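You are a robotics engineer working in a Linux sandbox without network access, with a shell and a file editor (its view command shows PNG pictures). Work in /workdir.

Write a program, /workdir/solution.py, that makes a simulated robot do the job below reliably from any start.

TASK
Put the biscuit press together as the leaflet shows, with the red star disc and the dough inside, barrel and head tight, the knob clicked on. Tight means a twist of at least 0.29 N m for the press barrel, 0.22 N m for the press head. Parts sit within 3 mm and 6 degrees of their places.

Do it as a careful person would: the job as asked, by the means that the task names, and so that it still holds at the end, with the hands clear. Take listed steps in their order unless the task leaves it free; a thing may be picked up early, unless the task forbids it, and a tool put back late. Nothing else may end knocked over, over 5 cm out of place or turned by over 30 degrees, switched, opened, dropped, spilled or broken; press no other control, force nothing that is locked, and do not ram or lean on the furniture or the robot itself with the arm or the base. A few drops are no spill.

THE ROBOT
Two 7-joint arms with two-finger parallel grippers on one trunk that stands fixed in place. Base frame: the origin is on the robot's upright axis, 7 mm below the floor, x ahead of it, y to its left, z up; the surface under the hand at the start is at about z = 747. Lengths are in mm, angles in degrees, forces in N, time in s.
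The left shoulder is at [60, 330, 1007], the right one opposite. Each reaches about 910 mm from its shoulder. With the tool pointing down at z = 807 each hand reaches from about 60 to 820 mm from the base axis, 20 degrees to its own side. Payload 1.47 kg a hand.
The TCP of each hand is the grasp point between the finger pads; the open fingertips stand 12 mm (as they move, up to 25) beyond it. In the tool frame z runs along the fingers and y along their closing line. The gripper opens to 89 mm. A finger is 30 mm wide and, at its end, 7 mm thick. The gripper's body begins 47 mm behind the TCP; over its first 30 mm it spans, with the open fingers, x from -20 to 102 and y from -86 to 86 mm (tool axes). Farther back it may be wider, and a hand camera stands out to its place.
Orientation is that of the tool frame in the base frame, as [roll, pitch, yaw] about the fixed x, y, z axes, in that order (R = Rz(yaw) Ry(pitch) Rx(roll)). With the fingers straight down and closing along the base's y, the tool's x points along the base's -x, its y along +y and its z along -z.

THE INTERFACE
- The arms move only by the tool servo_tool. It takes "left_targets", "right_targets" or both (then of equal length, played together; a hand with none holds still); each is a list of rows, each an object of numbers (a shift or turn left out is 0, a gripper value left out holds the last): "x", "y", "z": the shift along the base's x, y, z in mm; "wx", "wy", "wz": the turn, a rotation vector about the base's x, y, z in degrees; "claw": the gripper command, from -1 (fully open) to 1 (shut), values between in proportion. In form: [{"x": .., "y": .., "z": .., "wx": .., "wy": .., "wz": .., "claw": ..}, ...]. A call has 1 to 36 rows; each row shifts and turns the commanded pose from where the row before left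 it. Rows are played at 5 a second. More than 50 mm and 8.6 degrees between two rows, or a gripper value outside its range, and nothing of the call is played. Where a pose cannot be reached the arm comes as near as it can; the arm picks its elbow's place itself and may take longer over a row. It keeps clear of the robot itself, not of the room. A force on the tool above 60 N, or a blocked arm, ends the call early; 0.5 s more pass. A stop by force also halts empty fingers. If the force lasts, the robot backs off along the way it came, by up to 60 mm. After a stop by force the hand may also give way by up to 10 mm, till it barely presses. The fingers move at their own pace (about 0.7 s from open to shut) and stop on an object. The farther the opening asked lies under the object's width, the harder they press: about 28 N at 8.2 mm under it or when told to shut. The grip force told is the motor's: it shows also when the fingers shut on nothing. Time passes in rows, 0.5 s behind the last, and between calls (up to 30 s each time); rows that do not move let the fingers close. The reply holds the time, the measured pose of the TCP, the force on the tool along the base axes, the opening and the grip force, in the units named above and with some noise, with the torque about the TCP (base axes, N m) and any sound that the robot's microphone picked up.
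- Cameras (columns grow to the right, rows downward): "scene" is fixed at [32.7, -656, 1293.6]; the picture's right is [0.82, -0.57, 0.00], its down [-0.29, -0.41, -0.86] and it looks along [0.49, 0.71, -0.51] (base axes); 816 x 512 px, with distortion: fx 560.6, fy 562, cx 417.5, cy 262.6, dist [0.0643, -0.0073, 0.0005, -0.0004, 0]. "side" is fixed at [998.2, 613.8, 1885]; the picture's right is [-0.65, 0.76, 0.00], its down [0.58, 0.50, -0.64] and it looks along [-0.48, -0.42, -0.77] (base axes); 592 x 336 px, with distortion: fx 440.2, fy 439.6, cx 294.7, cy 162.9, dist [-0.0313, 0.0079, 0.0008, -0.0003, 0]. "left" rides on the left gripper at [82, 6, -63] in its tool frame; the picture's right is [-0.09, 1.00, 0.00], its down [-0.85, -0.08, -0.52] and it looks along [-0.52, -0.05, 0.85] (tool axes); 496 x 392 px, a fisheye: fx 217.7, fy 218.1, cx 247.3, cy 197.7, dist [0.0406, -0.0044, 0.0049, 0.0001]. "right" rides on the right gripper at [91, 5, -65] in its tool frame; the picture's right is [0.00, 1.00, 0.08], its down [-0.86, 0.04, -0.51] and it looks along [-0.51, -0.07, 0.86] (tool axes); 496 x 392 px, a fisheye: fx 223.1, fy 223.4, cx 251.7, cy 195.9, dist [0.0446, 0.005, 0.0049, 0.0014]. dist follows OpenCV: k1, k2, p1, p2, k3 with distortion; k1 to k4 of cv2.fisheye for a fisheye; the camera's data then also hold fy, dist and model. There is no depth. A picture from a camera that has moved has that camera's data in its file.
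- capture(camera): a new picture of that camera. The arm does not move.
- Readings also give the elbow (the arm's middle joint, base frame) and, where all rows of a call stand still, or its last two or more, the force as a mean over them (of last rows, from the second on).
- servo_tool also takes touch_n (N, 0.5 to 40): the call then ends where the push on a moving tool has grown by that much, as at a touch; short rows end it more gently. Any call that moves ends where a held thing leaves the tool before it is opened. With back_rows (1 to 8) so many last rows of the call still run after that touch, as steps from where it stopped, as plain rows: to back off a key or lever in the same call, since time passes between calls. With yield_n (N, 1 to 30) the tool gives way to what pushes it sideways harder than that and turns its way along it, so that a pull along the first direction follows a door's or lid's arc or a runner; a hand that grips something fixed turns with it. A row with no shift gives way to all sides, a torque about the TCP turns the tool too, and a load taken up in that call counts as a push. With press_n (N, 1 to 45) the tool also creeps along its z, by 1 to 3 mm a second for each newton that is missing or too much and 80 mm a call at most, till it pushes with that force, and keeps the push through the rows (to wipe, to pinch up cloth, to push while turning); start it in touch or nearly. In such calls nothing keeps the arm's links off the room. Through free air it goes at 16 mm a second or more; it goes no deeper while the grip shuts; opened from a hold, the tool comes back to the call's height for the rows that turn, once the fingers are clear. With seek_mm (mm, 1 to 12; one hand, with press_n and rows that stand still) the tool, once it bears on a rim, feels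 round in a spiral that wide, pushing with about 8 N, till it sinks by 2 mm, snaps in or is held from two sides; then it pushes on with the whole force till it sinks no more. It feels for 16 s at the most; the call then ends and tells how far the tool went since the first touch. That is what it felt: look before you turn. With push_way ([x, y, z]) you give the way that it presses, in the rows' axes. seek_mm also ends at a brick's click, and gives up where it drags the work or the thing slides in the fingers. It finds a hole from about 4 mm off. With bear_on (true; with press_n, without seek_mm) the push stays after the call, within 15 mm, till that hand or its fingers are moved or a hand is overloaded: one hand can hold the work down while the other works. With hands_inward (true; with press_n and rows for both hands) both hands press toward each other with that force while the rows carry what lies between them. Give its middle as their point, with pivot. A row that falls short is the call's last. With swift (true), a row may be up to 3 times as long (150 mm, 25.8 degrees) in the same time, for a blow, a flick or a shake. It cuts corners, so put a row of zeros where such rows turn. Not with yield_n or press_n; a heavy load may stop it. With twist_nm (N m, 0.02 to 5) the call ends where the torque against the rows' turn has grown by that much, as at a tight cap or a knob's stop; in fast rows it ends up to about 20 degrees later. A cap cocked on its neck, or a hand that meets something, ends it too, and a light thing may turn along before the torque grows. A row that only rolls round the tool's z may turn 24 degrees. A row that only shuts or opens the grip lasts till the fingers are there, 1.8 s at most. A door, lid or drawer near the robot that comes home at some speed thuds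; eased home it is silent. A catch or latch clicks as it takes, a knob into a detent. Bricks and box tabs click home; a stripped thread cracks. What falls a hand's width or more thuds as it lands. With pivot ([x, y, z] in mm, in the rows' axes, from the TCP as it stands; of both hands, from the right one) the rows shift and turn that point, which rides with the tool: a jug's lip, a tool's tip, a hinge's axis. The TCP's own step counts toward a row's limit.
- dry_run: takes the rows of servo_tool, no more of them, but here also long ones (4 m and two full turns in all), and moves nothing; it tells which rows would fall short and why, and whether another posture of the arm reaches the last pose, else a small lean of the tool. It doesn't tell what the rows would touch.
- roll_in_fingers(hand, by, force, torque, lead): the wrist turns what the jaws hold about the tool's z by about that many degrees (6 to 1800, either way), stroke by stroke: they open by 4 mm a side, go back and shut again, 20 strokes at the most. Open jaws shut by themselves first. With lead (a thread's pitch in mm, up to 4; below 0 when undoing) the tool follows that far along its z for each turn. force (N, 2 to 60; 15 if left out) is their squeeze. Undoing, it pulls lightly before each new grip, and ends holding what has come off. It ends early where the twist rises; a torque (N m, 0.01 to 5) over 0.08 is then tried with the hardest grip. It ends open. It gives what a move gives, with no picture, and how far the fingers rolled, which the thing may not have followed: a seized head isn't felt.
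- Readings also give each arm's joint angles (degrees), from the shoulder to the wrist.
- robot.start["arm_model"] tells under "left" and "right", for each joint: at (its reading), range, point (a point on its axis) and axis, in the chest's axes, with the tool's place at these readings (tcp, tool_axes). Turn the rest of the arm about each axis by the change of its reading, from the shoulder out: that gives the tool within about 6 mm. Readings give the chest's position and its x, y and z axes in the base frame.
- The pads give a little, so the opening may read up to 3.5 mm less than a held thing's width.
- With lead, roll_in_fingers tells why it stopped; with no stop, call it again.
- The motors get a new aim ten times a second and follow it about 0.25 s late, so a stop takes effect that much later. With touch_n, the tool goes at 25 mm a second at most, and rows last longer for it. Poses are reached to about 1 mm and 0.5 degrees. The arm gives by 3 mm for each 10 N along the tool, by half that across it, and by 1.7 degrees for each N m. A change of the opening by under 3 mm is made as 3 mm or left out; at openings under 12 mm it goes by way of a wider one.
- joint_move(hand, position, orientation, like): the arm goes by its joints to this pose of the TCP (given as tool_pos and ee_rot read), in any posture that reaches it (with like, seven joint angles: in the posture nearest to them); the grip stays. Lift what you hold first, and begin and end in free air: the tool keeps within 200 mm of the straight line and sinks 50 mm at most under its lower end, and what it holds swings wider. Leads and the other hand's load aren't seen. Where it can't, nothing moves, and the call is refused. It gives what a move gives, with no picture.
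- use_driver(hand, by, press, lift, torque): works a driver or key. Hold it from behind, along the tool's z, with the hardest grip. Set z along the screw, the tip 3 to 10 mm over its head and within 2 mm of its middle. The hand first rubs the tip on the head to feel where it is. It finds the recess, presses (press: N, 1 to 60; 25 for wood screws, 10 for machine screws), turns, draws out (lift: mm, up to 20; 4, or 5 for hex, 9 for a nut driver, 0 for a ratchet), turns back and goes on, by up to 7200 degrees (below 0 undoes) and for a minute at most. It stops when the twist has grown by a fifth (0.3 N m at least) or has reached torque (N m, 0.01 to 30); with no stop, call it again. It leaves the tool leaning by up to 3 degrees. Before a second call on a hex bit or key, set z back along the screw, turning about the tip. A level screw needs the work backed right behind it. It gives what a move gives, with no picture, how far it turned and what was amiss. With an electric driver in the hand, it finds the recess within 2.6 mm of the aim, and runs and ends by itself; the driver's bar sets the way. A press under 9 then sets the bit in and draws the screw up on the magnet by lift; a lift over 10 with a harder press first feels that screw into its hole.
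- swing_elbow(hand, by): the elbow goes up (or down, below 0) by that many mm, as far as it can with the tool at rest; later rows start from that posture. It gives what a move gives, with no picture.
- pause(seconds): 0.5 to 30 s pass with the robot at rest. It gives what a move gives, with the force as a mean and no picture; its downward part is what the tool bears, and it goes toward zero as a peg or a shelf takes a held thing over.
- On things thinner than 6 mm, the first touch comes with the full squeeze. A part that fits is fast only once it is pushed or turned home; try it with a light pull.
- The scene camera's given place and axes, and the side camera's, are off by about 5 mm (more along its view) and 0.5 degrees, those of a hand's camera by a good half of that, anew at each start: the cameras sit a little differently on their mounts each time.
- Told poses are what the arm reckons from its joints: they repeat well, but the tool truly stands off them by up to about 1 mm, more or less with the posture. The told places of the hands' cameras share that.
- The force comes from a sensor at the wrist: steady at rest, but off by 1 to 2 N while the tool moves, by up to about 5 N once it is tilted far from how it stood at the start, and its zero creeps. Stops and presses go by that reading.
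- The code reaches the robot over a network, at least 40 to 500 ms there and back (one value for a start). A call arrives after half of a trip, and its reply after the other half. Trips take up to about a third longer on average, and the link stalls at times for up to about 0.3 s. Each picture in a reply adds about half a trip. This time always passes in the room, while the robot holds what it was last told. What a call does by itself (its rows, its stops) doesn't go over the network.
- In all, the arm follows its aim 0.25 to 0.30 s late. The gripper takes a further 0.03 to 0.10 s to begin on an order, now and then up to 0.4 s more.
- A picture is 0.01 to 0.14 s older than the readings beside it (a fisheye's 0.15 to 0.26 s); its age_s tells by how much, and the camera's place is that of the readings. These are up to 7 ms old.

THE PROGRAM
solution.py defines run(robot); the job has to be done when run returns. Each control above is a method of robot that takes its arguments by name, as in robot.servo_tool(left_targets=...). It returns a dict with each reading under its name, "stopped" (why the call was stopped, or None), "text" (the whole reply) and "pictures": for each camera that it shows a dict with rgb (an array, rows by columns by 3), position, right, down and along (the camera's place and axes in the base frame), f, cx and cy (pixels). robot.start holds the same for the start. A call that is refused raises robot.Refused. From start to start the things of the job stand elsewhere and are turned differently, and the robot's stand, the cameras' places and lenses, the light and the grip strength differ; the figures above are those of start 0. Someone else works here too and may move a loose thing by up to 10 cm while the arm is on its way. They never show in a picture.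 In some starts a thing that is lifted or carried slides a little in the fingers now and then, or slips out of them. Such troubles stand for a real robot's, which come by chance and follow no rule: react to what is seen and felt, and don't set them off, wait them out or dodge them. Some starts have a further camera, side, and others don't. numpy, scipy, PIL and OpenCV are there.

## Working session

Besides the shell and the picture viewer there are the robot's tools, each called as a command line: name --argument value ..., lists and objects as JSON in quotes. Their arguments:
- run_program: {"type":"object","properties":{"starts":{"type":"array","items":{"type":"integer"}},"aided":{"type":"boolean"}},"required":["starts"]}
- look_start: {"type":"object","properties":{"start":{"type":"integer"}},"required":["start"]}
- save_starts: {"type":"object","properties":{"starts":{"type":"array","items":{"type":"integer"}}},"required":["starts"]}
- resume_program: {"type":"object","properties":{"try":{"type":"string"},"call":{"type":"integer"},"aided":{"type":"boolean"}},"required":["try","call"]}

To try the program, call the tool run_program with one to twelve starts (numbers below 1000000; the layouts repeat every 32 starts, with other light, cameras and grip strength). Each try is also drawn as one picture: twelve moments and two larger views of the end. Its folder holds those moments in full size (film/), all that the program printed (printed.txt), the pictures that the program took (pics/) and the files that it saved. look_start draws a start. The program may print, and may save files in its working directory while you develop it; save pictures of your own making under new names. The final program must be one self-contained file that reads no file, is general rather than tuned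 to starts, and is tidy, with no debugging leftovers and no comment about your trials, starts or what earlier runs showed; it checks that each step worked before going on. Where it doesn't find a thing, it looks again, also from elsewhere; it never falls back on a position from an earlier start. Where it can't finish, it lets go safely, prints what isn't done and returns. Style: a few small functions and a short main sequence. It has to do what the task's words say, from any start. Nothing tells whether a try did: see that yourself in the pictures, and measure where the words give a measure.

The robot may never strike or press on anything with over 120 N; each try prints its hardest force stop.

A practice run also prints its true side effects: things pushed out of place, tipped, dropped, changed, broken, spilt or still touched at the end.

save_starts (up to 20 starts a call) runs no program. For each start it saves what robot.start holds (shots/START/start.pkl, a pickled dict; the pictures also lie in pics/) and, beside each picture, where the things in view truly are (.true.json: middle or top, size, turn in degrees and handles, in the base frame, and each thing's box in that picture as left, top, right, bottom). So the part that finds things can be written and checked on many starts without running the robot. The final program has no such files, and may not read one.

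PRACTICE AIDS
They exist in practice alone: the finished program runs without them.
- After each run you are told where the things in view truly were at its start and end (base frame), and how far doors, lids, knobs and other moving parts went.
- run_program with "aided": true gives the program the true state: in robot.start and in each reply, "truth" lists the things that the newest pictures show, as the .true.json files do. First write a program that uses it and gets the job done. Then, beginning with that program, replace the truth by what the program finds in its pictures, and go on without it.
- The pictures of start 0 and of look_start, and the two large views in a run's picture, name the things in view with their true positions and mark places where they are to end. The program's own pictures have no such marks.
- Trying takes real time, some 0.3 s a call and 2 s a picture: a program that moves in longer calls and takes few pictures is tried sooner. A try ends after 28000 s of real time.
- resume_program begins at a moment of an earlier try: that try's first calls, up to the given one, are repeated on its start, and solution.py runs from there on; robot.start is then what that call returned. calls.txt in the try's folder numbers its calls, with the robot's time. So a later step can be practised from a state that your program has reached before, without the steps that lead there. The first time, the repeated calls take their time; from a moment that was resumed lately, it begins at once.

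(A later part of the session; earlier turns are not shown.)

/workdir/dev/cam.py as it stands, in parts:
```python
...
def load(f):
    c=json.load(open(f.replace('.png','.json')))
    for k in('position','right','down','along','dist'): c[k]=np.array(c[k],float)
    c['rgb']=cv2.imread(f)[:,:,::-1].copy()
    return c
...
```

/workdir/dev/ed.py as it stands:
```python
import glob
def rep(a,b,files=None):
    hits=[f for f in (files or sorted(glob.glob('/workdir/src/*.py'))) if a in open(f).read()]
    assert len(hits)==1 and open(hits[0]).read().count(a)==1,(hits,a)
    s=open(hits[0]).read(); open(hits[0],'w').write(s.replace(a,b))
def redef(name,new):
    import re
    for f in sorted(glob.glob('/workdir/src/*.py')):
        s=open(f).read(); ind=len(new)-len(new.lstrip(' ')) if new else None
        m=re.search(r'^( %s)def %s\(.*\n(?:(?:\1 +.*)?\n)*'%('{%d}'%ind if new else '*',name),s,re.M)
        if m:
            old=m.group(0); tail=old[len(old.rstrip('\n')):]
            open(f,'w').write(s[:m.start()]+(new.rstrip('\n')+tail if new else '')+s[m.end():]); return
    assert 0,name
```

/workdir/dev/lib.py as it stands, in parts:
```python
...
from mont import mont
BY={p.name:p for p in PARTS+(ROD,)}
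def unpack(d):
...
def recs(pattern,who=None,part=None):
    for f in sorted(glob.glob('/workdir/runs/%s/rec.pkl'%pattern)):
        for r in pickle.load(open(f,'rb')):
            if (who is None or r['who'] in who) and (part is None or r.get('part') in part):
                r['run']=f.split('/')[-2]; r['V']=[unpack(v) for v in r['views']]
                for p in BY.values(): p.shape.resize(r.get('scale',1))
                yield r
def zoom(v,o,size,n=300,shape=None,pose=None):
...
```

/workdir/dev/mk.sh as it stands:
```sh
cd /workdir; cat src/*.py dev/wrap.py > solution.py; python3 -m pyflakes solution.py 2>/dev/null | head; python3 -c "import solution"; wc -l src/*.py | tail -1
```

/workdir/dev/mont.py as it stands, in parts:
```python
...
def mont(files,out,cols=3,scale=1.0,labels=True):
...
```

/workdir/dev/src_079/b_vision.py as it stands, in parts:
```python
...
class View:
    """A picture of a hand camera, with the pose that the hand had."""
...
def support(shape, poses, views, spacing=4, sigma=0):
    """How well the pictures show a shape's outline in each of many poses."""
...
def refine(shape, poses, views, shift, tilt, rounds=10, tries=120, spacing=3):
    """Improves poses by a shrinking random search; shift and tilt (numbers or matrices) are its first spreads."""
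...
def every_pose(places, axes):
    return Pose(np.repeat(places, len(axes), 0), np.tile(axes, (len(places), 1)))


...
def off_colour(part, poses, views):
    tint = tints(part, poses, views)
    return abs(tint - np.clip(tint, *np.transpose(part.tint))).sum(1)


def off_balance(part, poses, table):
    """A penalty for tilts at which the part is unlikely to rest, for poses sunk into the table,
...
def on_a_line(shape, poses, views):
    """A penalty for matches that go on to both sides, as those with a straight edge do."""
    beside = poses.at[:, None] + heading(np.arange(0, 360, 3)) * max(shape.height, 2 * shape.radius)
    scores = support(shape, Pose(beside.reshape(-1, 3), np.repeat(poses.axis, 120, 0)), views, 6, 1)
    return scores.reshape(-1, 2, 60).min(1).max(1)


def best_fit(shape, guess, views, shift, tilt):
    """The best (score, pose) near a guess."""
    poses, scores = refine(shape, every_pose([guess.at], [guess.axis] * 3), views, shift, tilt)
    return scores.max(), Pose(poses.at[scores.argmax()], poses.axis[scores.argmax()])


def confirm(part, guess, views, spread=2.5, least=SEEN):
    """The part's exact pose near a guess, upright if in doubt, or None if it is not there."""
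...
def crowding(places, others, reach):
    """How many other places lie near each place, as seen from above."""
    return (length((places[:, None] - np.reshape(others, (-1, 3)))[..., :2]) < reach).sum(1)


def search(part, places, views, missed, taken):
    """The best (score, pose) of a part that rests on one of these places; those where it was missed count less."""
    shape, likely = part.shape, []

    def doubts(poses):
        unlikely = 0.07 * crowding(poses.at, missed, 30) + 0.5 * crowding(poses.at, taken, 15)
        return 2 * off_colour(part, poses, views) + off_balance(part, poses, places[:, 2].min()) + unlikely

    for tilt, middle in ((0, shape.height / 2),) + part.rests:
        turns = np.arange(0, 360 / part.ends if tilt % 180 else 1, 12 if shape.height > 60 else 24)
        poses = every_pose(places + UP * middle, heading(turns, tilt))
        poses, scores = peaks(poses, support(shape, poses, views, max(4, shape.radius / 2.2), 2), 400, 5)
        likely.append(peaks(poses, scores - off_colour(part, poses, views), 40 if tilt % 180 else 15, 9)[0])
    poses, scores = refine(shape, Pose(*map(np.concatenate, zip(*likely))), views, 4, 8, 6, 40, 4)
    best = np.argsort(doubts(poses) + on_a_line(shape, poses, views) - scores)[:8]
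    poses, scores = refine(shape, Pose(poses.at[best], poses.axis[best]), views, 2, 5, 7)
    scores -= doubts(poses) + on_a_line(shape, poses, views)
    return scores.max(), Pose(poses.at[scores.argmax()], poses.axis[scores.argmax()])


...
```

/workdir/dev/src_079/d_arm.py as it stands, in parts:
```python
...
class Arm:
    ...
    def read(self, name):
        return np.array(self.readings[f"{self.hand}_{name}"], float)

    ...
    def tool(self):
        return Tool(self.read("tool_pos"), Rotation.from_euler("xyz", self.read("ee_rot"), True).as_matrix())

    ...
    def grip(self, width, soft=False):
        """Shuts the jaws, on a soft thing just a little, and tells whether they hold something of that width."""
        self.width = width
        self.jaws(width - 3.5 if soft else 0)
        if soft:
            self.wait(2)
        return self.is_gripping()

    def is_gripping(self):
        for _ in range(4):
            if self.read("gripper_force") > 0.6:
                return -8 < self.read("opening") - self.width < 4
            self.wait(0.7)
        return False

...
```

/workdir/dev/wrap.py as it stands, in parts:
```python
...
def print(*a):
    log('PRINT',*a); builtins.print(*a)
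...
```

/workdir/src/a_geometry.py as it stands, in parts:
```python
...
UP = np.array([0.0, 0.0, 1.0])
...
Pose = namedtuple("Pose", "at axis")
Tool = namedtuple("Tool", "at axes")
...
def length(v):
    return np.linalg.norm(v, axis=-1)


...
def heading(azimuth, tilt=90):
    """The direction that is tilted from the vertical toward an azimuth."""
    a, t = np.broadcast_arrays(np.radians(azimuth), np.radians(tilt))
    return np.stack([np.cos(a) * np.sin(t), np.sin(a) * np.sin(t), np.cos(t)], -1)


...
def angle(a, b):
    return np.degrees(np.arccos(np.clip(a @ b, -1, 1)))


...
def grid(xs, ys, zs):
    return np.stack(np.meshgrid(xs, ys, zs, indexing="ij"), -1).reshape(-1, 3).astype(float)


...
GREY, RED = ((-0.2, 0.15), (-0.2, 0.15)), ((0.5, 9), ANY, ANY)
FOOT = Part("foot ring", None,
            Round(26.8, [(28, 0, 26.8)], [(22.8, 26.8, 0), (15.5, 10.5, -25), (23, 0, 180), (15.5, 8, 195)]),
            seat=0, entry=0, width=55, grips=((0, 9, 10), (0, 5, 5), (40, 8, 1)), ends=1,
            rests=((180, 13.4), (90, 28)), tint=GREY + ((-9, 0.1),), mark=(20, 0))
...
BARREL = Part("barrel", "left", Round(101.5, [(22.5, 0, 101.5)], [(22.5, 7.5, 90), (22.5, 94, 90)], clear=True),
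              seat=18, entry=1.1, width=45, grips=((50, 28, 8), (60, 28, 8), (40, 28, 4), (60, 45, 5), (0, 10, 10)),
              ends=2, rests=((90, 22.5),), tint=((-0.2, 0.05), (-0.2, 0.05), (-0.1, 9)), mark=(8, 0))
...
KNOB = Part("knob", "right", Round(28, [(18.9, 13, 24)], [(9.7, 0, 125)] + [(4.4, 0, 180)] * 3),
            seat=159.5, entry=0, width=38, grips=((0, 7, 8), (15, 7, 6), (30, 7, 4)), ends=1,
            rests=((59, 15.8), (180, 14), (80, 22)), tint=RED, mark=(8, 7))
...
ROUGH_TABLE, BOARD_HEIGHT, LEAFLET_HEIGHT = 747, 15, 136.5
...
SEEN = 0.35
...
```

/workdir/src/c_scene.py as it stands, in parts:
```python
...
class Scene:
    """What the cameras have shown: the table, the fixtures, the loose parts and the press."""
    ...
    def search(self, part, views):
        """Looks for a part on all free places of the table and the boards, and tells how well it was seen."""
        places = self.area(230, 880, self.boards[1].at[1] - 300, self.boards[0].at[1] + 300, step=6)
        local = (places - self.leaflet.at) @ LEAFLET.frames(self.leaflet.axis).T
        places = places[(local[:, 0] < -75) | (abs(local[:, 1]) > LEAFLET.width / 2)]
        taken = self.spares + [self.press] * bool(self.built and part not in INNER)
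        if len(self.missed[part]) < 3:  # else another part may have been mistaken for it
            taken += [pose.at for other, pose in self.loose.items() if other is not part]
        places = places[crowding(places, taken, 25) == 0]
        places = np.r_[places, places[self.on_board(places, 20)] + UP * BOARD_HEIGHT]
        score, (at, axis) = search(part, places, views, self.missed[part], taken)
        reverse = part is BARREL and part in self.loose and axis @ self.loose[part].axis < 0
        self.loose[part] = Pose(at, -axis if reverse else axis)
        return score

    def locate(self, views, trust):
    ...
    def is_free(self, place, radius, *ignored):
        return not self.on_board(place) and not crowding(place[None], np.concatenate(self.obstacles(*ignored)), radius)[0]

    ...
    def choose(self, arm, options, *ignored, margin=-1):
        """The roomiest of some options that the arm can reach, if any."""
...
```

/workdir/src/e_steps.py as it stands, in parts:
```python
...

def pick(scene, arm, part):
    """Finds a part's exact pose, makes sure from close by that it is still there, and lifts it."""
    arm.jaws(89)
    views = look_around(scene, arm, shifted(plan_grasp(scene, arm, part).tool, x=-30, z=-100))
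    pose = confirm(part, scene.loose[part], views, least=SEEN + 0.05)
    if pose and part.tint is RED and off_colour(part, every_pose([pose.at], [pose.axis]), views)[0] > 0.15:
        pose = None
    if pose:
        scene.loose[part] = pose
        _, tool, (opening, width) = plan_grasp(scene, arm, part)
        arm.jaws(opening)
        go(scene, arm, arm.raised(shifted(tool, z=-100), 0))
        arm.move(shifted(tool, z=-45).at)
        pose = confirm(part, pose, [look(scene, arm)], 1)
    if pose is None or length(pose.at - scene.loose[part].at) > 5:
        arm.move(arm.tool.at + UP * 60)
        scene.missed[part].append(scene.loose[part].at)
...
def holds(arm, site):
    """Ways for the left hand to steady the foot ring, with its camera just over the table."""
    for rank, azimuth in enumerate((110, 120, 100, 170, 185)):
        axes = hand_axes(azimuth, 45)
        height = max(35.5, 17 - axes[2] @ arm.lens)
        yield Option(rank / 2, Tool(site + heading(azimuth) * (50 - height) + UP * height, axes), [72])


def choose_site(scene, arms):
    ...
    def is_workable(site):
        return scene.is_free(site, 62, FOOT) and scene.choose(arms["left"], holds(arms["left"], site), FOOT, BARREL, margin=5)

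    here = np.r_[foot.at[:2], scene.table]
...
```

```bash
cd /workdir/dev && cat > t32.py <<'EOF'
from lib import *
n=0;t=time.time()
for r in recs(sys.argv[1],['pick']):
    if len(r['V'])!=2 or not r['result']: continue
    p=BY[r['part']]; g=Pose(*r['guess']); V=r['V']; res=Pose(*r['result'])
    if support(p.shape,every_pose([res.at],[res.axis]),V,2)[0]>0.78: continue
    s,q=best_fit(p.shape,g,V,2.5,5); steps=range(-18,19,6)
    s2,q2=search(p,np.r_[g.at[:2],r['table']]+grid(steps,steps,(0,15)),V,[],[]); n+=1
    if s2>s or s<0.55: print(r['run'],r['n'],p.name,'%.2f %.2f'%(s,s2),'tilt %.0f %.0f /%d'%(angle(q.axis,UP),angle(q2.axis,UP),r['tilt']),'err %.0f %.0f'%(length(q.at-r['true']),length(q2.at-r['true'])),'d %.0f'%length(q.at-q2.at),flush=True)
print(n,time.time()-t)
EOF
(timeout 560 python3 t32.py '0[56]*' > /tmp/a.txt 2>&1 & timeout 560 python3 t32.py '07*' > /tmp/b.txt 2>&1; wait; cat /tmp/a.txt /tmp/b.txt)
```

```text
050_start64 398 plunger 0.24 0.19 tilt 4 12 /0 err 10 48 d 38
050_start65 155 barrel 0.51 0.50 tilt 87 87 /90 err 1 1 d 0
050_start65 568 barrel 0.41 0.33 tilt 95 85 /180 err 370 368 d 39
050_start68 399 plunger 0.25 0.26 tilt 2 4 /0 err 2 31 d 28
050_start69 355 plunger 0.29 0.32 tilt 1 4 /0 err 7 27 d 20
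050_start72 402 plunger 0.29 0.37 tilt 2 4 /0 err 2 23 d 22
051_start65 379 plunger 0.30 0.31 tilt 1 4 /0 err 10 26 d 16
051_start73 396 plunger 0.25 0.30 tilt 0 3 /0 err 5 27 d 23
051_start75 487 plunger 0.27 0.23 tilt 0 99 /0 err 5 40 d 35
051_start77 246 barrel 0.54 0.45 tilt 89 89 /90 err 6 4 d 7
051_start77 516 plunger 0.27 0.30 tilt 1 5 /0 err 7 23 d 16
051_start82 178 barrel 0.41 0.83 tilt 89 90 /90 err 9 1 d 9
051_start82 438 plunger 0.28 0.28 tilt 2 5 /0 err 6 24 d 18
051_start85 462 plunger 0.33 0.31 tilt 1 6 /0 err 5 23 d 28
051_start86 432 plunger 0.26 0.20 tilt 2 102 /0 err 3 39 d 42
051_start88 419 plunger 0.24 0.25 tilt 1 98 /0 err 7 39 d 32
052_start66 430 plunger 0.27 0.35 tilt 4 2 /0 err 1 28 d 29
052_start66 590 head 0.62 0.77 tilt 15 179 /180 err 9 2 d 9
052_start66 662 head 0.60 0.71 tilt 13 175 /179 err 12 2 d 12
052_start67 392 plunger 0.44 0.37 tilt 85 113 /99 err 11 20 d 26
052_start67 416 plunger 0.31 0.26 tilt 109 108 /99 err 6 17 d 22
052_start79 460 plunger 0.28 0.33 tilt 4 98 /0 err 9 43 d 38
052_start80 409 plunger 0.30 0.31 tilt 1 4 /0 err 7 27 d 19
052_start87 432 plunger 0.26 0.30 tilt 6 4 /0 err 8 27 d 28
052_start90 366 plunger 0.30 0.32 tilt 1 4 /0 err 1 26 d 26
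052_start91 378 plunger 0.28 0.31 tilt 11 5 /0 err 14 22 d 29
052_start94 416 plunger 0.28 0.29 tilt 21 3 /0 err 6 27 d 24
052_start95 491 plunger 0.27 0.31 tilt 4 3 /0 err 1 30 d 30
054_start57 385 plunger 0.33 0.16 tilt 4 9 /0 err 6 49 d 55
054_start66 339 plunger 0.31 0.22 tilt 2 108 /0 err 4 40 d 37
054_start71 358 plunger 0.27 0.32 tilt 3 4 /0 err 7 22 d 15
054_start74 404 plunger 0.28 0.25 tilt 4 104 /0 err 5 47 d 51
054_start84 359 plunger 0.22 0.25 tilt 4 3 /0 err 12 27 d 15
054_start93 409 plunger 0.29 0.22 tilt 2 101 /0 err 6 41 d 35
055_start66 63 head 0.47 0.88 tilt 177 1 /0 err 1 1 d 1
055_start66 86 head 0.46 0.35 tilt 94 103 /90 err 2 7 d 6
055_start66 110 head 0.38 0.64 tilt 116 177 /180 err 28 1 d 27
055_start66 551 head 0.54 0.42 tilt 58 51 /90 err 262 257 d 13
055_start66 654 foot ring 0.77 0.85 tilt 179 1 /0 err 1 2 d 1
056_start57 125 foot ring 0.39 0.30 tilt 64 71 /173 err 237 221 d 30
056_start57 196 head 0.52 0.95 tilt 175 4 /0 err 1 1 d 0
056_start84 150 foot ring 0.67 0.78 tilt 178 2 /0 err 4 3 d 1
056_start84 366 head 0.56 0.97 tilt 178 2 /0 err 2 2 d 1
056_start84 385 head 0.55 0.87 tilt 180 1 /0 err 1 3 d 3
056_start84 453 head 0.44 0.49 tilt 81 73 /24 err 125 107 d 29
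056_start84 602 head 0.49 0.28 tilt 75 20 /24 err 185 191 d 19
063_start116 418 plunger 0.28 0.24 tilt 2 1 /0 err 10 32 d 23
063_start78 346 plunger 0.31 0.35 tilt 14 4 /0 err 16 25 d 32
063_start78 389 plunger 0.27 0.26 tilt 3 104 /0 err 4 38 d 42
063_start81 381 plunger 0.29 0.32 tilt 1 4 /0 err 7 24 d 17
063_start81 488 head 0.38 0.11 tilt 121 38 /29 err 145 112 d 36
063_start84 486 plunger 0.23 0.28 tilt 1 3 /0 err 8 26 d 18
063_start89 379 plunger 0.34 0.39 tilt 3 4 /0 err 2 25 d 26
063_start92 450 plunger 0.32 0.29 tilt 11 3 /0 err 12 27 d 16
063_start96 680 plunger 0.34 0.35 tilt 3 3 /0 err 2 28 d 30
063_start99 177 barrel 0.50 0.44 tilt 91 91 /90 err 1 1 d 0
063_start99 399 plunger 0.27 0.24 tilt 91 89 /99 err 7 7 d 1
063_start99 424 plunger 0.27 0.20 tilt 109 109 /99 err 5 22 d 23
065_start101 371 plunger 0.30 0.36 tilt 1 4 /0 err 4 25 d 21
065_start103 391 plunger 0.36 0.34 tilt 2 5 /0 err 4 24 d 21
065_start104 696 barrel 0.37 0.35 tilt 94 102 /90 err 903 922 d 24
065_start105 364 plunger 0.25 0.27 tilt 3 3 /0 err 0 30 d 30
065_start107 374 plunger 0.34 0.39 tilt 0 4 /0 err 5 25 d 20
065_start109 408 plunger 0.25 0.30 tilt 2 3 /0 err 6 25 d 19
065_start111 395 plunger 0.30 0.28 tilt 14 2 /0 err 14 27 d 33
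065_start112 421 plunger 0.31 0.35 tilt 3 4 /0 err 0 28 d 28
065_start114 460 plunger 0.31 0.34 tilt 1 5 /0 err 3 25 d 22
065_start119 454 plunger 0.27 0.29 tilt 3 5 /0 err 9 23 d 13
066_start120 344 plunger 0.29 0.25 tilt 1 3 /-1 err nan nan d 17
066_start121 402 plunger 0.32 0.31 tilt 4 4 /-1 err nan nan d 15
066_start123 440 plunger 0.28 0.34 tilt 8 5 /-1 err nan nan d 27
066_start124 438 plunger 0.28 0.28 tilt 24 2 /-1 err nan nan d 28
066_start125 376 plunger 0.24 0.25 tilt 2 2 /-1 err nan nan d 18
066_start126 346 plunger 0.30 0.35 tilt 2 5 /-1 err nan nan d 16
066_start127 362 plunger 0.22 0.22 tilt 1 105 /-1 err nan nan d 43
066_start127 614 knob 0.69 0.71 tilt 39 2 /-1 err nan nan d 5
066_start127 679 knob 0.48 0.61 tilt 69 64 /-1 err nan nan d 2
066_start127 696 knob 0.54 0.72 tilt 60 65 /-1 err nan nan d 1
066_start127 713 knob 0.51 0.75 tilt 38 61 /-1 err nan nan d 7
066_start128 403 plunger 0.26 0.31 tilt 2 5 /-1 err nan nan d 14
066_start129 409 plunger 0.25 0.33 tilt 13 4 /-1 err nan nan d 23
066_start130 504 plunger 0.25 0.27 tilt 1 4 /-1 err nan nan d 21
066_start136 361 plunger 0.32 0.34 tilt 0 4 /-1 err nan nan d 22
068_start123 412 plunger 0.23 0.27 tilt 4 3 /0 err 6 27 d 33
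068_start125 381 plunger 0.24 0.25 tilt 2 102 /0 err 10 42 d 32
068_start127 413 plunger 0.25 0.23 tilt 1 3 /0 err 10 29 d 19
068_start128 381 plunger 0.24 0.23 tilt 5 3 /0 err 3 35 d 31
069_start131 408 plunger 0.41 0.49 tilt 95 115 /-1 err nan nan d 12
069_start131 432 plunger 0.37 0.32 tilt 110 110 /-1 err nan nan d 15
069_start133 345 plunger 0.31 0.34 tilt 3 5 /-1 err nan nan d 24
069_start133 902 knob 0.49 -0.06 tilt 75 89 /-1 err nan nan d 31
069_start133 1165 knob 0.48 -0.30 tilt 83 79 /-1 err nan nan d 20
069_start134 396 plunger 0.32 0.33 tilt 3 3 /-1 err nan nan d 18
069_start135 375 plunger 0.31 0.30 tilt 1 8 /-1 err nan nan d 12
069_start137 643 plunger 0.29 0.35 tilt 0 3 /-1 err nan nan d 20
069_start138 531 plunger 0.19 0.34 tilt 2 2 /-1 err nan nan d 31
069_start139 363 plunger 0.26 0.22 tilt 7 98 /-1 err nan nan d 44
199 149.03744530677795
071_start140 357 plunger 0.32 0.33 tilt 2 4 /-1 err nan nan d 23
071_start141 403 plunger 0.27 0.29 tilt 2 5 /-1 err nan nan d 16
071_start142 345 plunger 0.26 0.33 tilt 2 2 /-1 err nan nan d 20
071_start142 544 plunger 0.27 0.36 tilt 93 92 /-1 err nan nan d 25
071_start142 622 plunger 0.21 0.19 tilt 88 86 /-1 err nan nan d 29
071_start142 709 plunger 0.29 0.18 tilt 88 90 /-1 err nan nan d 22
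071_start142 798 plunger 0.21 0.16 tilt 89 88 /-1 err nan nan d 39
071_start142 884 plunger 0.21 -0.23 tilt 87 25 /-1 err nan nan d 29
071_start142 1134 plunger 0.34 0.27 tilt 105 87 /-1 err nan nan d 15
071_start142 1150 plunger 0.33 0.27 tilt 103 86 /-1 err nan nan d 16
071_start142 1166 plunger 0.33 0.27 tilt 106 105 /-1 err nan nan d 24
071_start142 1182 plunger 0.33 0.26 tilt 107 105 /-1 err nan nan d 26
071_start145 400 plunger 0.26 0.27 tilt 24 3 /-1 err nan nan d 25
071_start146 180 barrel 0.78 1.09 tilt 91 90 /-1 err nan nan d 3
071_start146 371 plunger 0.24 0.28 tilt 3 6 /-1 err nan nan d 28
071_start147 451 plunger 0.24 0.26 tilt 1 4 /-1 err nan nan d 22
071_start148 364 plunger 0.30 0.34 tilt 5 2 /-1 err nan nan d 26
072_start149 407 plunger 0.28 0.31 tilt 3 6 /-1 err nan nan d 29
072_start150 403 plunger 0.28 0.24 tilt 3 97 /-1 err nan nan d 32
072_start151 422 plunger 0.26 0.28 tilt 2 102 /-1 err nan nan d 31
072_start152 374 plunger 0.32 0.29 tilt 1 1 /-1 err nan nan d 22
072_start153 384 plunger 0.28 0.29 tilt 1 5 /-1 err nan nan d 15
072_start154 379 plunger 0.29 0.29 tilt 2 3 /-1 err nan nan d 28
072_start155 384 plunger 0.30 0.31 tilt 2 4 /-1 err nan nan d 19
072_start156 500 plunger 0.23 0.31 tilt 5 1 /-1 err nan nan d 34
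073_start158 391 plunger 0.32 0.27 tilt 3 3 /-1 err nan nan d 28
073_start159 362 plunger 0.27 0.32 tilt 3 2 /-1 err nan nan d 20
073_start160 373 plunger 0.29 0.32 tilt 3 2 /-1 err nan nan d 28
073_start161 341 plunger 0.27 0.35 tilt 1 3 /-1 err nan nan d 17
073_start162 334 plunger 0.25 0.30 tilt 2 2 /-1 err nan nan d 22
073_start162 429 plunger 0.26 0.17 tilt 79 85 /-1 err nan nan d 16
073_start162 525 plunger 0.30 0.29 tilt 112 95 /-1 err nan nan d 28
073_start164 408 plunger 0.33 0.20 tilt 20 4 /-1 err nan nan d 43
076_start163 358 barrel 0.43 0.57 tilt 92 90 /90 err 3 1 d 3
077_start166 377 plunger 0.26 0.26 tilt 16 6 /-1 err nan nan d 21
077_start167 401 plunger 0.29 0.33 tilt 4 7 /-1 err nan nan d 18
077_start168 377 plunger 0.27 0.33 tilt 2 5 /-1 err nan nan d 22
077_start169 370 plunger 0.32 0.36 tilt 2 3 /-1 err nan nan d 20
077_start170 411 plunger 0.27 0.29 tilt 5 88 /-1 err nan nan d 34
077_start171 347 plunger 0.31 0.33 tilt 3 2 /-1 err nan nan d 29
078_start165 362 plunger 0.30 0.33 tilt 1 4 /0 err 7 26 d 19
078_start165 404 plunger 0.21 0.22 tilt 99 99 /99 err 10 22 d 20
078_start172 388 plunger 0.34 0.39 tilt 1 3 /0 err 4 25 d 21
079_start173 402 plunger 0.30 0.38 tilt 2 5 /-1 err nan nan d 18
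079_start174 348 plunger 0.31 0.23 tilt 4 3 /-1 err nan nan d 20
079_start175 385 plunger 0.22 0.28 tilt 4 101 /-1 err nan nan d 46
079_start176 479 plunger 0.32 0.26 tilt 1 94 /-1 err nan nan d 36
079_start177 393 plunger 0.32 0.33 tilt 3 4 /-1 err nan nan d 25
079_start178 373 plunger 0.35 0.35 tilt 1 5 /-1 err nan nan d 18
079_start179 384 plunger 0.24 0.18 tilt 1 11 /-1 err nan nan d 43
079_start180 367 plunger 0.29 0.29 tilt 6 3 /-1 err nan nan d 11
100 85.1644594669342
```

```bash
cd /workdir && cat > dev/p25.py <<'EOF'
from ed import *
rep('''def pick(scene, arm, part):''','''def examine(scene, part, views):
    """A loose part's exact pose, even if it has toppled where it stood, or None if it is not there."""
    guess, steps = scene.loose[part], range(-18, 19, 6)
    places = np.r_[guess.at[:2], scene.table] + grid(steps, steps, (0, BOARD_HEIGHT))
    score, other = search(part, places, views, [], [])
    if score > best_fit(part.shape, guess, views, 2.5, 5)[0] + 0.07 and score > SEEN + 0.15:
        scene.note(part, other)
    pose = confirm(part, scene.loose[part], views, least=SEEN + 0.05)
    if pose and part.tint is RED and off_colour(part, every_pose([pose.at], [pose.axis]), views)[0] > 0.15:
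        return None
    return pose


def pick(scene, arm, part):''')
rep('''    pose = confirm(part, scene.loose[part], views, least=SEEN + 0.05)
    if pose and part.tint is RED and off_colour(part, every_pose([pose.at], [pose.axis]), views)[0] > 0.15:
        pose = None
    if pose:
''','''    pose = examine(scene, part, views)
    if pose:
''')
rep('''        score, (at, axis) = search(part, places, views, self.missed[part], taken)
        reverse = part is BARREL and part in self.loose and axis @ self.loose[part].axis < 0
        self.loose[part] = Pose(at, -axis if reverse else axis)
        return score
''','''        score, pose = search(part, places, views, self.missed[part], taken)
        self.note(part, pose)
        return score

    def note(self, part, pose):
        """Notes a loose part's new pose; the barrel's top stays at the end where it was."""
        reverse = part is BARREL and part in self.loose and pose.axis @ self.loose[part].axis < 0
        self.loose[part] = Pose(pose.at, -pose.axis if reverse else pose.axis)
''')
rep('''        self.width = width
''','''        self.width = width - 2 * soft
''')
rep('''-8 < self.read("opening") - self.width < 4''','''abs(self.read("opening") - self.width) < 3.5''')
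rep('''        return scene.is_free(site, 62, FOOT) and scene.choose(arms["left"], holds(arms["left"], site), FOOT, BARREL, margin=5)
''','''        left = arms["left"]
        return scene.is_free(site, 62, FOOT) and scene.choose(left, holds(left, site), FOOT, BARREL, margin=5)
''')
EOF
cd dev && python3 p25.py && sh mk.sh; sed -i 's/^BY={p.name:p for p in PARTS+(ROD,)}/BY={p.name:p for p in PARTS}; BY["rod"]=ROD/' lib.py; python3 t32.py '07[1-8]*' | grep -v barrel | tail -20; grep -h "check_hold knob" ../runs/0[67]*/log.txt | awk '{print $3}' | sort | uniq -c
```

```text
 1559 total
071_start142 544 plunger 0.38 0.36 tilt 70 12 /-1 err nan nan d 49
071_start142 709 plunger 0.52 -0.29 tilt 63 80 /-1 err nan nan d 16
071_start142 798 plunger 0.50 -0.08 tilt 67 66 /-1 err nan nan d 21
071_start142 884 plunger 0.50 -0.09 tilt 63 111 /-1 err nan nan d 30
071_start142 1134 plunger 0.42 0.39 tilt 93 97 /-1 err nan nan d 2
071_start142 1150 plunger 0.44 0.42 tilt 95 93 /-1 err nan nan d 1
071_start142 1166 plunger 0.43 0.41 tilt 95 95 /-1 err nan nan d 1
071_start142 1182 plunger 0.42 0.40 tilt 96 94 /-1 err nan nan d 2
49 35.24872589111328
    145 see
```

run_program --starts '[191]' --aided true

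```text
start 191: the program ran to its end; ended at 1186 s after 693 calls; force stops 0; side effects: none; picture: runs/082_start191/film.png
truly, at the start (base frame, mm): press foot ring middle [417.0, 287.0, 757.0], turned 9.0 degrees; star disc middle [280.0, 460.0, 775.0], turned 102.0 degrees; sealing ring middle [356.0, 413.0, 773.0], turned 70.0 degrees; dough log middle [338.0, 496.0, 786.0], turned -80.0 degrees; plunger middle [453.0, -124.0, 810.0], turned -175.0 degrees; stop collar middle [302.0, -271.0, 767.0], turned -179.0 degrees; press barrel middle [539.0, 473.0, 774.0], turned -58.0 degrees; press head middle [546.0, -293.0, 764.0], turned 167.0 degrees; plunger knob middle [346.0, -45.0, 758.0], turned -85.0 degrees; disc stand middle [367.0, 459.0, 759.0], turned -91.0 degrees; flower disc middle [281.0, 516.0, 775.0], turned -91.0 degrees; biscuit press leaflet middle [702.0, 37.0, 877.0], turned -84.0 degrees; diamond disc middle [278.0, 404.0, 775.0], turned -91.0 degrees; plunger stand middle [430.0, -211.0, 756.0], turned -90.0 degrees
truly, at the end (base frame, mm): press foot ring middle [428.0, -1.0, 757.0], turned 8.0 degrees; star disc middle [428.0, -1.0, 757.0], turned 103.0 degrees; sealing ring middle [428.0, -1.0, 760.0], turned 56.0 degrees; dough log middle [427.0, -1.0, 784.0], turned -75.0 degrees; plunger middle [428.0, -1.0, 861.0], turned -177.0 degrees; stop collar middle [428.0, -1.0, 875.0], turned 151.0 degrees; press barrel middle [428.0, -1.0, 812.0], turned 60.0 degrees; press head middle [428.0, -1.0, 859.0], turned 136.0 degrees; plunger knob middle [428.0, -1.0, 915.0], turned 42.0 degrees; diamond disc middle [278.0, 404.0, 775.0], turned -91.0 degrees; disc stand middle [367.0, 459.0, 759.0], turned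 -91.0 degrees; flower disc middle [281.0, 516.0, 775.0], turned -91.0 degrees; plunger stand middle [430.0, -211.0, 756.0], turned -90.0 degrees
The barrel took a twist of 0.52 N m.
The head took a twist of 0.37 N m.
The press is put together.
```

```bash
cd /workdir/dev && cat >> lib.py <<'EOF'
def raw_views(run,ns,like):
    """Views of a plain run's pictures, calibrated as in the dev run `like` of the same start"""
    import json
    R=list(recs(like,['survey','pick'])); out=[]
    for n in ns:
        f=glob.glob('/workdir/runs/%s/pics/%03d_*.png'%(run,n))[0]; hand=f.split('_')[-1][:-4]
        ref=next(v for v in R[0]['V'] if v.hand==hand); p=json.load(open(f[:-3]+'json')); p['rgb']=cv2.imread(f)[:,:,::-1]
        ax=lambda p:np.array([p[k] for k in('right','down','along')],float)
        M=ax(p).T@ax(ref.picture); mv=lambda x:M@(x-ref.picture['position'])+p['position']
        v=View(p,hand,Tool(mv(ref.tool.at),M@ref.tool.axes),89); v.eye=mv(ref.eye); v.axes=ref.axes@M.T; v.white=ref.white; out.append(v)
    return out,R[-1]['table']
EOF
cat > t33.py <<'EOF'
from lib import *
ims=[]
for ns,at in ((659,662),(346,-45,758)),((772,775),None):
    V,tz=raw_views('081_start191',ns,'082_start191')
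    if at is None: at=search(KNOB,grid(range(560,660,6),range(-300,-200,6),[tz]),V,[],[])[1].at
    g=Pose(np.array(at,float),UP); steps=range(-18,19,6)
    for name,(s,q) in (('free',best_fit(KNOB.shape,g,V,2.5,5)),('from15',max((best_fit(KNOB.shape,Pose(g.at,heading(a,20)),V,2.5,5) for a in range(0,360,60)),key=lambda x:x[0])),('up',best_fit(KNOB.shape,g,V,2.5,0)),('search',search(KNOB,np.r_[g.at[:2],tz]+grid(steps,steps,(0,15)),V,[],[]))):
        print(ns,name,'%.2f'%s,q.at,'%.0f'%angle(q.axis,UP))
        if name in('from15','up') and ns[0]==659: ims+=[zoom(v,q.at,60,280,KNOB.shape,q) for v in V]
mont(ims,'/workdir/v/s.png',4)
EOF
python3 t33.py; grep -h "see pick knob" ../runs/0[5-8]*/log.txt | grep -v "oc 0.[1-9]" | awk '{print $NF}' | sort | uniq -c | sort -k2 -n | awk '{printf "%s×%s ",$2,$1}'; echo; grep -h "check_hold" ../runs/0[78]*/log.txt | awk '{print $5,$3}' | sort | uniq -c | tr '\n' ' '; grep -E "^ +[0-9]+ +[0-9]+ +knob" ../runs/082_start191/log.txt
```

```text
(659, 662) free 0.82 [346.7 -45.  758.8] 2
(659, 662) from15 0.82 [346.4 -44.7 758.4] 3
(659, 662) up 0.82 [346.3 -44.8 758.3] 0
(659, 662) search 0.75 [346.3 -44.8 758.3] 2
(772, 775) free 0.55 [ 595.9 -245.   756.3] 19
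(772, 775) from15 0.62 [ 599.3 -245.8  755.9] 34
(772, 775) up 0.46 [ 596.8 -246.4  756.3] 0
(772, 775) search 0.57 [ 598.4 -247.6  762.8] 59
0/-1×98 0/0×109 7/-1×1 38/-1×1 47/-1×1 56/59×1 58/-1×1 60/60×1 61/-1×1 61/59×1 62/59×1 63/-1×1 63/59×2 64/-1×1 64/60×1 66/-1×1 67/59×1 69/-1×2 73/-1×1 75/-1×1 180/-1×6 180/180×8 
    180 barrel see     102 collar see     114 dough see       2 head UNSEEN     106 head see     105 knob see     114 plunger see     135 sealing see     141 star see   54  79     knob [342.2 -42.4 756.9] [-3.8  2.6 -1.1] tilt 47/0
```

View /workdir/v/s.png

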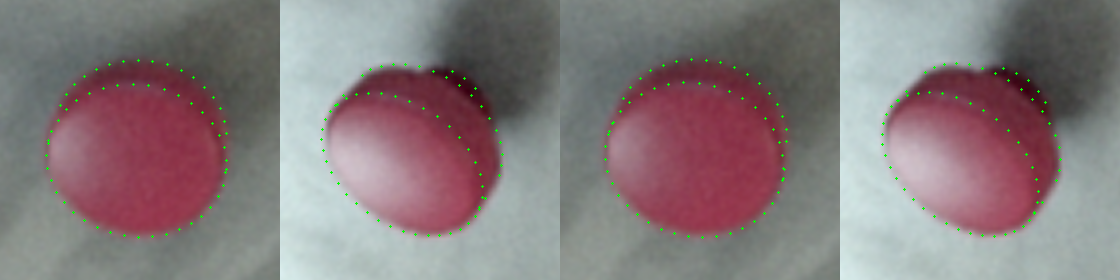

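```bash
cd /workdir/dev && cat > t34.py <<'EOF'
from lib import *
ims=[]
V,tz=raw_views('081_start191',(772,775,780),'082_start191')
s,q=search(KNOB,grid(range(580,620,6),range(-266,-226,6),[tz]),V,[],[]); print(s,q,angle(q.axis,UP),tz)
for k in range(3): c=confirm(KNOB,q,V[:2]); print(c,angle(c.axis,UP),support(KNOB.shape,every_pose([c.at],[c.axis]),V[:2],2)*100)
ims+=[zoom(v,q.at,60,280,KNOB.shape,q) for v in V]
mont(ims,'/workdir/v/s.png',3)
EOF
python3 t34.py
```

```text
0.6335265324493937 Pose(at=array([ 598.1, -247.6,  762.6]), axis=array([-0.9,  0. ,  0.5])) 59.13746436024617 743.5533790380671
Pose(at=array([ 598.3, -247.7,  762.9]), axis=array([-0.9, -0. ,  0.5])) 59.044595277665735 [65.5]
Pose(at=array([ 598.4, -247.8,  763.1]), axis=array([-0.9, -0. ,  0.5])) 58.97099842234313 [65.5]
Pose(at=array([ 598.2, -247.5,  762.5]), axis=array([-0.9, -0. ,  0.5])) 59.220939548077496 [65.5]
```

View /workdir/v/s.png

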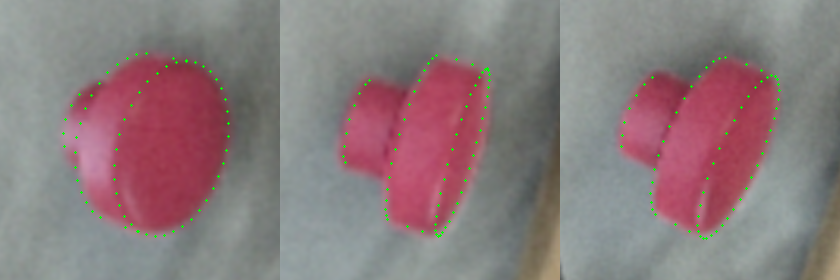

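```bash
cd /workdir && cat > dev/p26.py <<'EOF'
from ed import *
rep('''def best_fit(shape''','''def doubts(part, poses, views, table):
    return 2 * off_colour(part, poses, views) + off_balance(part, poses, table) + on_a_line(part.shape, poses, views)


def best_fit(shape''')
rep('''    def doubts(poses):
        unlikely = 0.07 * crowding(poses.at, missed, 30) + 0.5 * crowding(poses.at, taken, 15)
        return 2 * off_colour(part, poses, views) + off_balance(part, poses, places[:, 2].min()) + unlikely
''','''    def penalties(poses):
        unlikely = 0.07 * crowding(poses.at, missed, 30) + 0.5 * crowding(poses.at, taken, 15)
        return doubts(part, poses, views, places[:, 2].min()) + unlikely
''')
rep('''np.argsort(doubts(poses) + on_a_line(shape, poses, views) - scores)''','''np.argsort(penalties(poses) - scores)''')
rep('''scores -= doubts(poses) + on_a_line(shape, poses, views)''','''scores -= penalties(poses)''')
rep('''    if score > best_fit(part.shape, guess, views, 2.5, 5)[0] + 0.07 and score > SEEN + 0.15:
''','''    fits, scores = refine(part.shape, every_pose([guess.at], [guess.axis] * 3), views, 2.5, 5)
    if score > max(SEEN, *(scores - doubts(part, fits, views, scene.table))) + 0.07:
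''')
EOF
cd dev && python3 p26.py && sh mk.sh && cat > t35.py <<'EOF'
import lib
from lib import *
exec(''.join(open('/workdir/src/%s.py'%n).read() for n in('c_scene','d_arm','e_steps')))
def ex(p,g,V,tz):
    S=Scene.__new__(Scene); S.table=tz; S.loose={p:g}; q=examine(S,p,V); return q,S.loose[p] is not g
if sys.argv[1]=='0[78]*':
  for ns,g in ((659,662),Pose(np.array([342.2,-42.4,756.9]),heading(20,47))),((772,775),Pose(np.array([597,-246,757.5]),UP)):
    V,tz=raw_views('081_start191',ns,'082_start191')
    print(ns,[round(angle(ex(KNOB,g,V,tz)[0].axis,UP)) for k in range(5)])
n=0
for k,r in enumerate(recs(sys.argv[1],['pick'])):
    if len(r['V'])!=2: continue
    p=BY[r['part']]; g=Pose(*r['guess']); V=r['V']; old=r['result'] and Pose(*r['result'])
    sc=lambda x:support(p.shape,every_pose([x.at],[x.axis]),V,2)[0]
    if old and sc(old)>0.8 and k%7: continue
    q,ch=ex(p,g,V,r['table']); n+=1
    if q and (not old or length(q.at-old.at)>3 or 10<angle(q.axis,old.axis)<180-10*(p.ends-1)):
        print(r['run'],r['n'],p.name,ch,*['| %.2f t%.0f e%.0f'%(sc(x),angle(x.axis,UP),length(x.at-r['true'])) if x else '| -' for x in(old,q)],'/%d'%r['tilt'],flush=True)
print(n)
EOF
(timeout 560 python3 t35.py '0[56]*' > /tmp/a.txt 2>&1 & timeout 560 python3 t35.py '0[78]*' > /tmp/b.txt 2>&1; wait; cat /tmp/a.txt /tmp/b.txt | cut -c1-100 | tail -50)
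```

```text
 1564 total
050_start64 178 barrel True | - | 0.93 t90 e1 /90
051_start75 158 barrel True | - | 0.79 t90 e1 /90
052_start66 590 head True | 0.53 t0 e1 | 0.81 t180 e1 /180
052_start66 662 head True | 0.52 t0 e10 | 0.73 t180 e2 /179
052_start67 456 head False | 0.63 t81 e261 | 0.63 t81 e257 /0
052_start67 489 head False | 0.77 t69 e215 | 0.85 t71 e218 /0
055_start66 63 head True | 0.47 t180 e2 | 0.93 t0 e1 /0
055_start66 86 head False | 0.50 t103 e6 | 0.47 t94 e3 /90
055_start66 110 head True | 0.39 t117 e28 | 0.65 t180 e2 /180
055_start66 349 head False | 0.53 t61 e253 | 0.55 t62 e256 /90
055_start66 518 head False | 0.98 t57 e264 | 1.01 t56 e258 /90
055_start66 551 head True | 0.52 t58 e253 | 1.04 t51 e249 /90
055_start66 654 foot ring True | 0.58 t180 e7 | 0.88 t0 e2 /0
056_start57 85 foot ring True | 0.19 t83 e6 | 0.66 t89 e1 /90
056_start57 158 foot ring True | 0.80 t0 e4 | 0.96 t180 e4 /173
056_start57 196 head True | 0.46 t180 e2 | 0.94 t0 e2 /0
056_start84 150 foot ring True | 0.65 t180 e3 | 0.79 t0 e3 /0
056_start84 366 head True | 0.55 t180 e2 | 1.03 t0 e2 /0
056_start84 385 head True | 0.55 t180 e3 | 0.93 t0 e3 /0
056_start84 420 head False | 0.37 t104 e231 | 0.76 t110 e239 /24
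056_start84 453 head True | 0.75 t73 e116 | 0.83 t72 e115 /24
063_start81 422 head False | 0.62 t68 e269 | 0.64 t68 e269 /29
063_start81 455 head True | 0.60 t72 e267 | 1.02 t66 e261 /29
066_start127 679 knob True | 0.36 t73 enan | 0.64 t64 enan /-1
066_start127 696 knob True | 0.53 t58 enan | 0.76 t65 enan /-1
066_start127 713 knob True | 0.58 t0 enan | 0.80 t61 enan /-1
069_start131 432 plunger False | 0.90 t100 enan | 0.90 t101 enan /-1
069_start138 776 knob True | 0.79 t38 enan | 0.88 t0 enan /-1
069_start139 160 barrel False | - | 0.96 t90 enan /-1
279
(659, 662) [0, 0, 0, 0, 0]
(772, 775) [59, 59, 59, 59, 59]
071_start142 622 plunger False | 0.63 t69 enan | 0.65 t69 enan /-1
071_start142 709 plunger False | 0.61 t60 enan | 0.52 t64 enan /-1
071_start142 798 plunger False | 0.48 t84 enan | 0.55 t64 enan /-1
071_start142 884 plunger False | 0.50 t63 enan | 0.54 t60 enan /-1
071_start142 1182 plunger False | 0.45 t92 enan | 0.42 t96 enan /-1
071_start146 180 barrel True | 0.71 t91 enan | 1.26 t90 enan /-1
073_start157 180 barrel False | - | 0.55 t89 enan /-1
076_start163 358 barrel True | 0.72 t90 e1 | 0.54 t100 e3 /90
078_start165 404 plunger False | 0.79 t105 e4 | 0.78 t105 e2 /99
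079_start173 1273 collar False | 0.75 t70 enan | 0.72 t69 enan /-1
079_start173 1519 collar False | 0.71 t69 enan | 0.73 t69 enan /-1
129
```

```bash
cd /workdir/dev && cat > t36.py <<'EOF'
from lib import *
out=[]
for r in recs(sys.argv[1],['pick']):
    if len(r['V'])!=2 or not r['result']: continue
    p=BY[r['part']]; V=r['V']; P=every_pose([r['result'][0]],[r['result'][1]])
    s=support(p.shape,P,V,2)[0]
    if s>0.4: out.append((s-on_a_line(p.shape,P,V)[0],r['run'][9:],p.name[:4],length(P.at[0]-r['true'])))
print(len(out),'; '.join('%.2f %s %s e%.0f'%o for o in sorted(out) if o[0]<0.42))
EOF
(timeout 560 python3 t36.py '0[56]*' > /tmp/a.txt 2>&1 & timeout 560 python3 t36.py '0[78]*' > /tmp/b.txt 2>&1; wait; cat /tmp/a.txt /tmp/b.txt)
```

```text
764 0.20 67 head e261; 0.24 133 knob enan; 0.28 133 knob enan; 0.33 65 barr e370; 0.35 67 head e215; 0.40 66 head e2; 0.42 57 head e2
424 0.38 142 plun enan; 0.39 142 plun enan; 0.40 173 coll enan; 0.41 142 plun enan; 0.41 142 plun enan; 0.41 142 plun enan; 0.41 142 plun enan
```

```bash
cd /workdir && cat src/*.py > solution.py && python3 -c "import solution" && cp solution.py dev/final_083.py && cp -r src dev/src_083; grep -c "dev wrapper" solution.py
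```

```text
0
```

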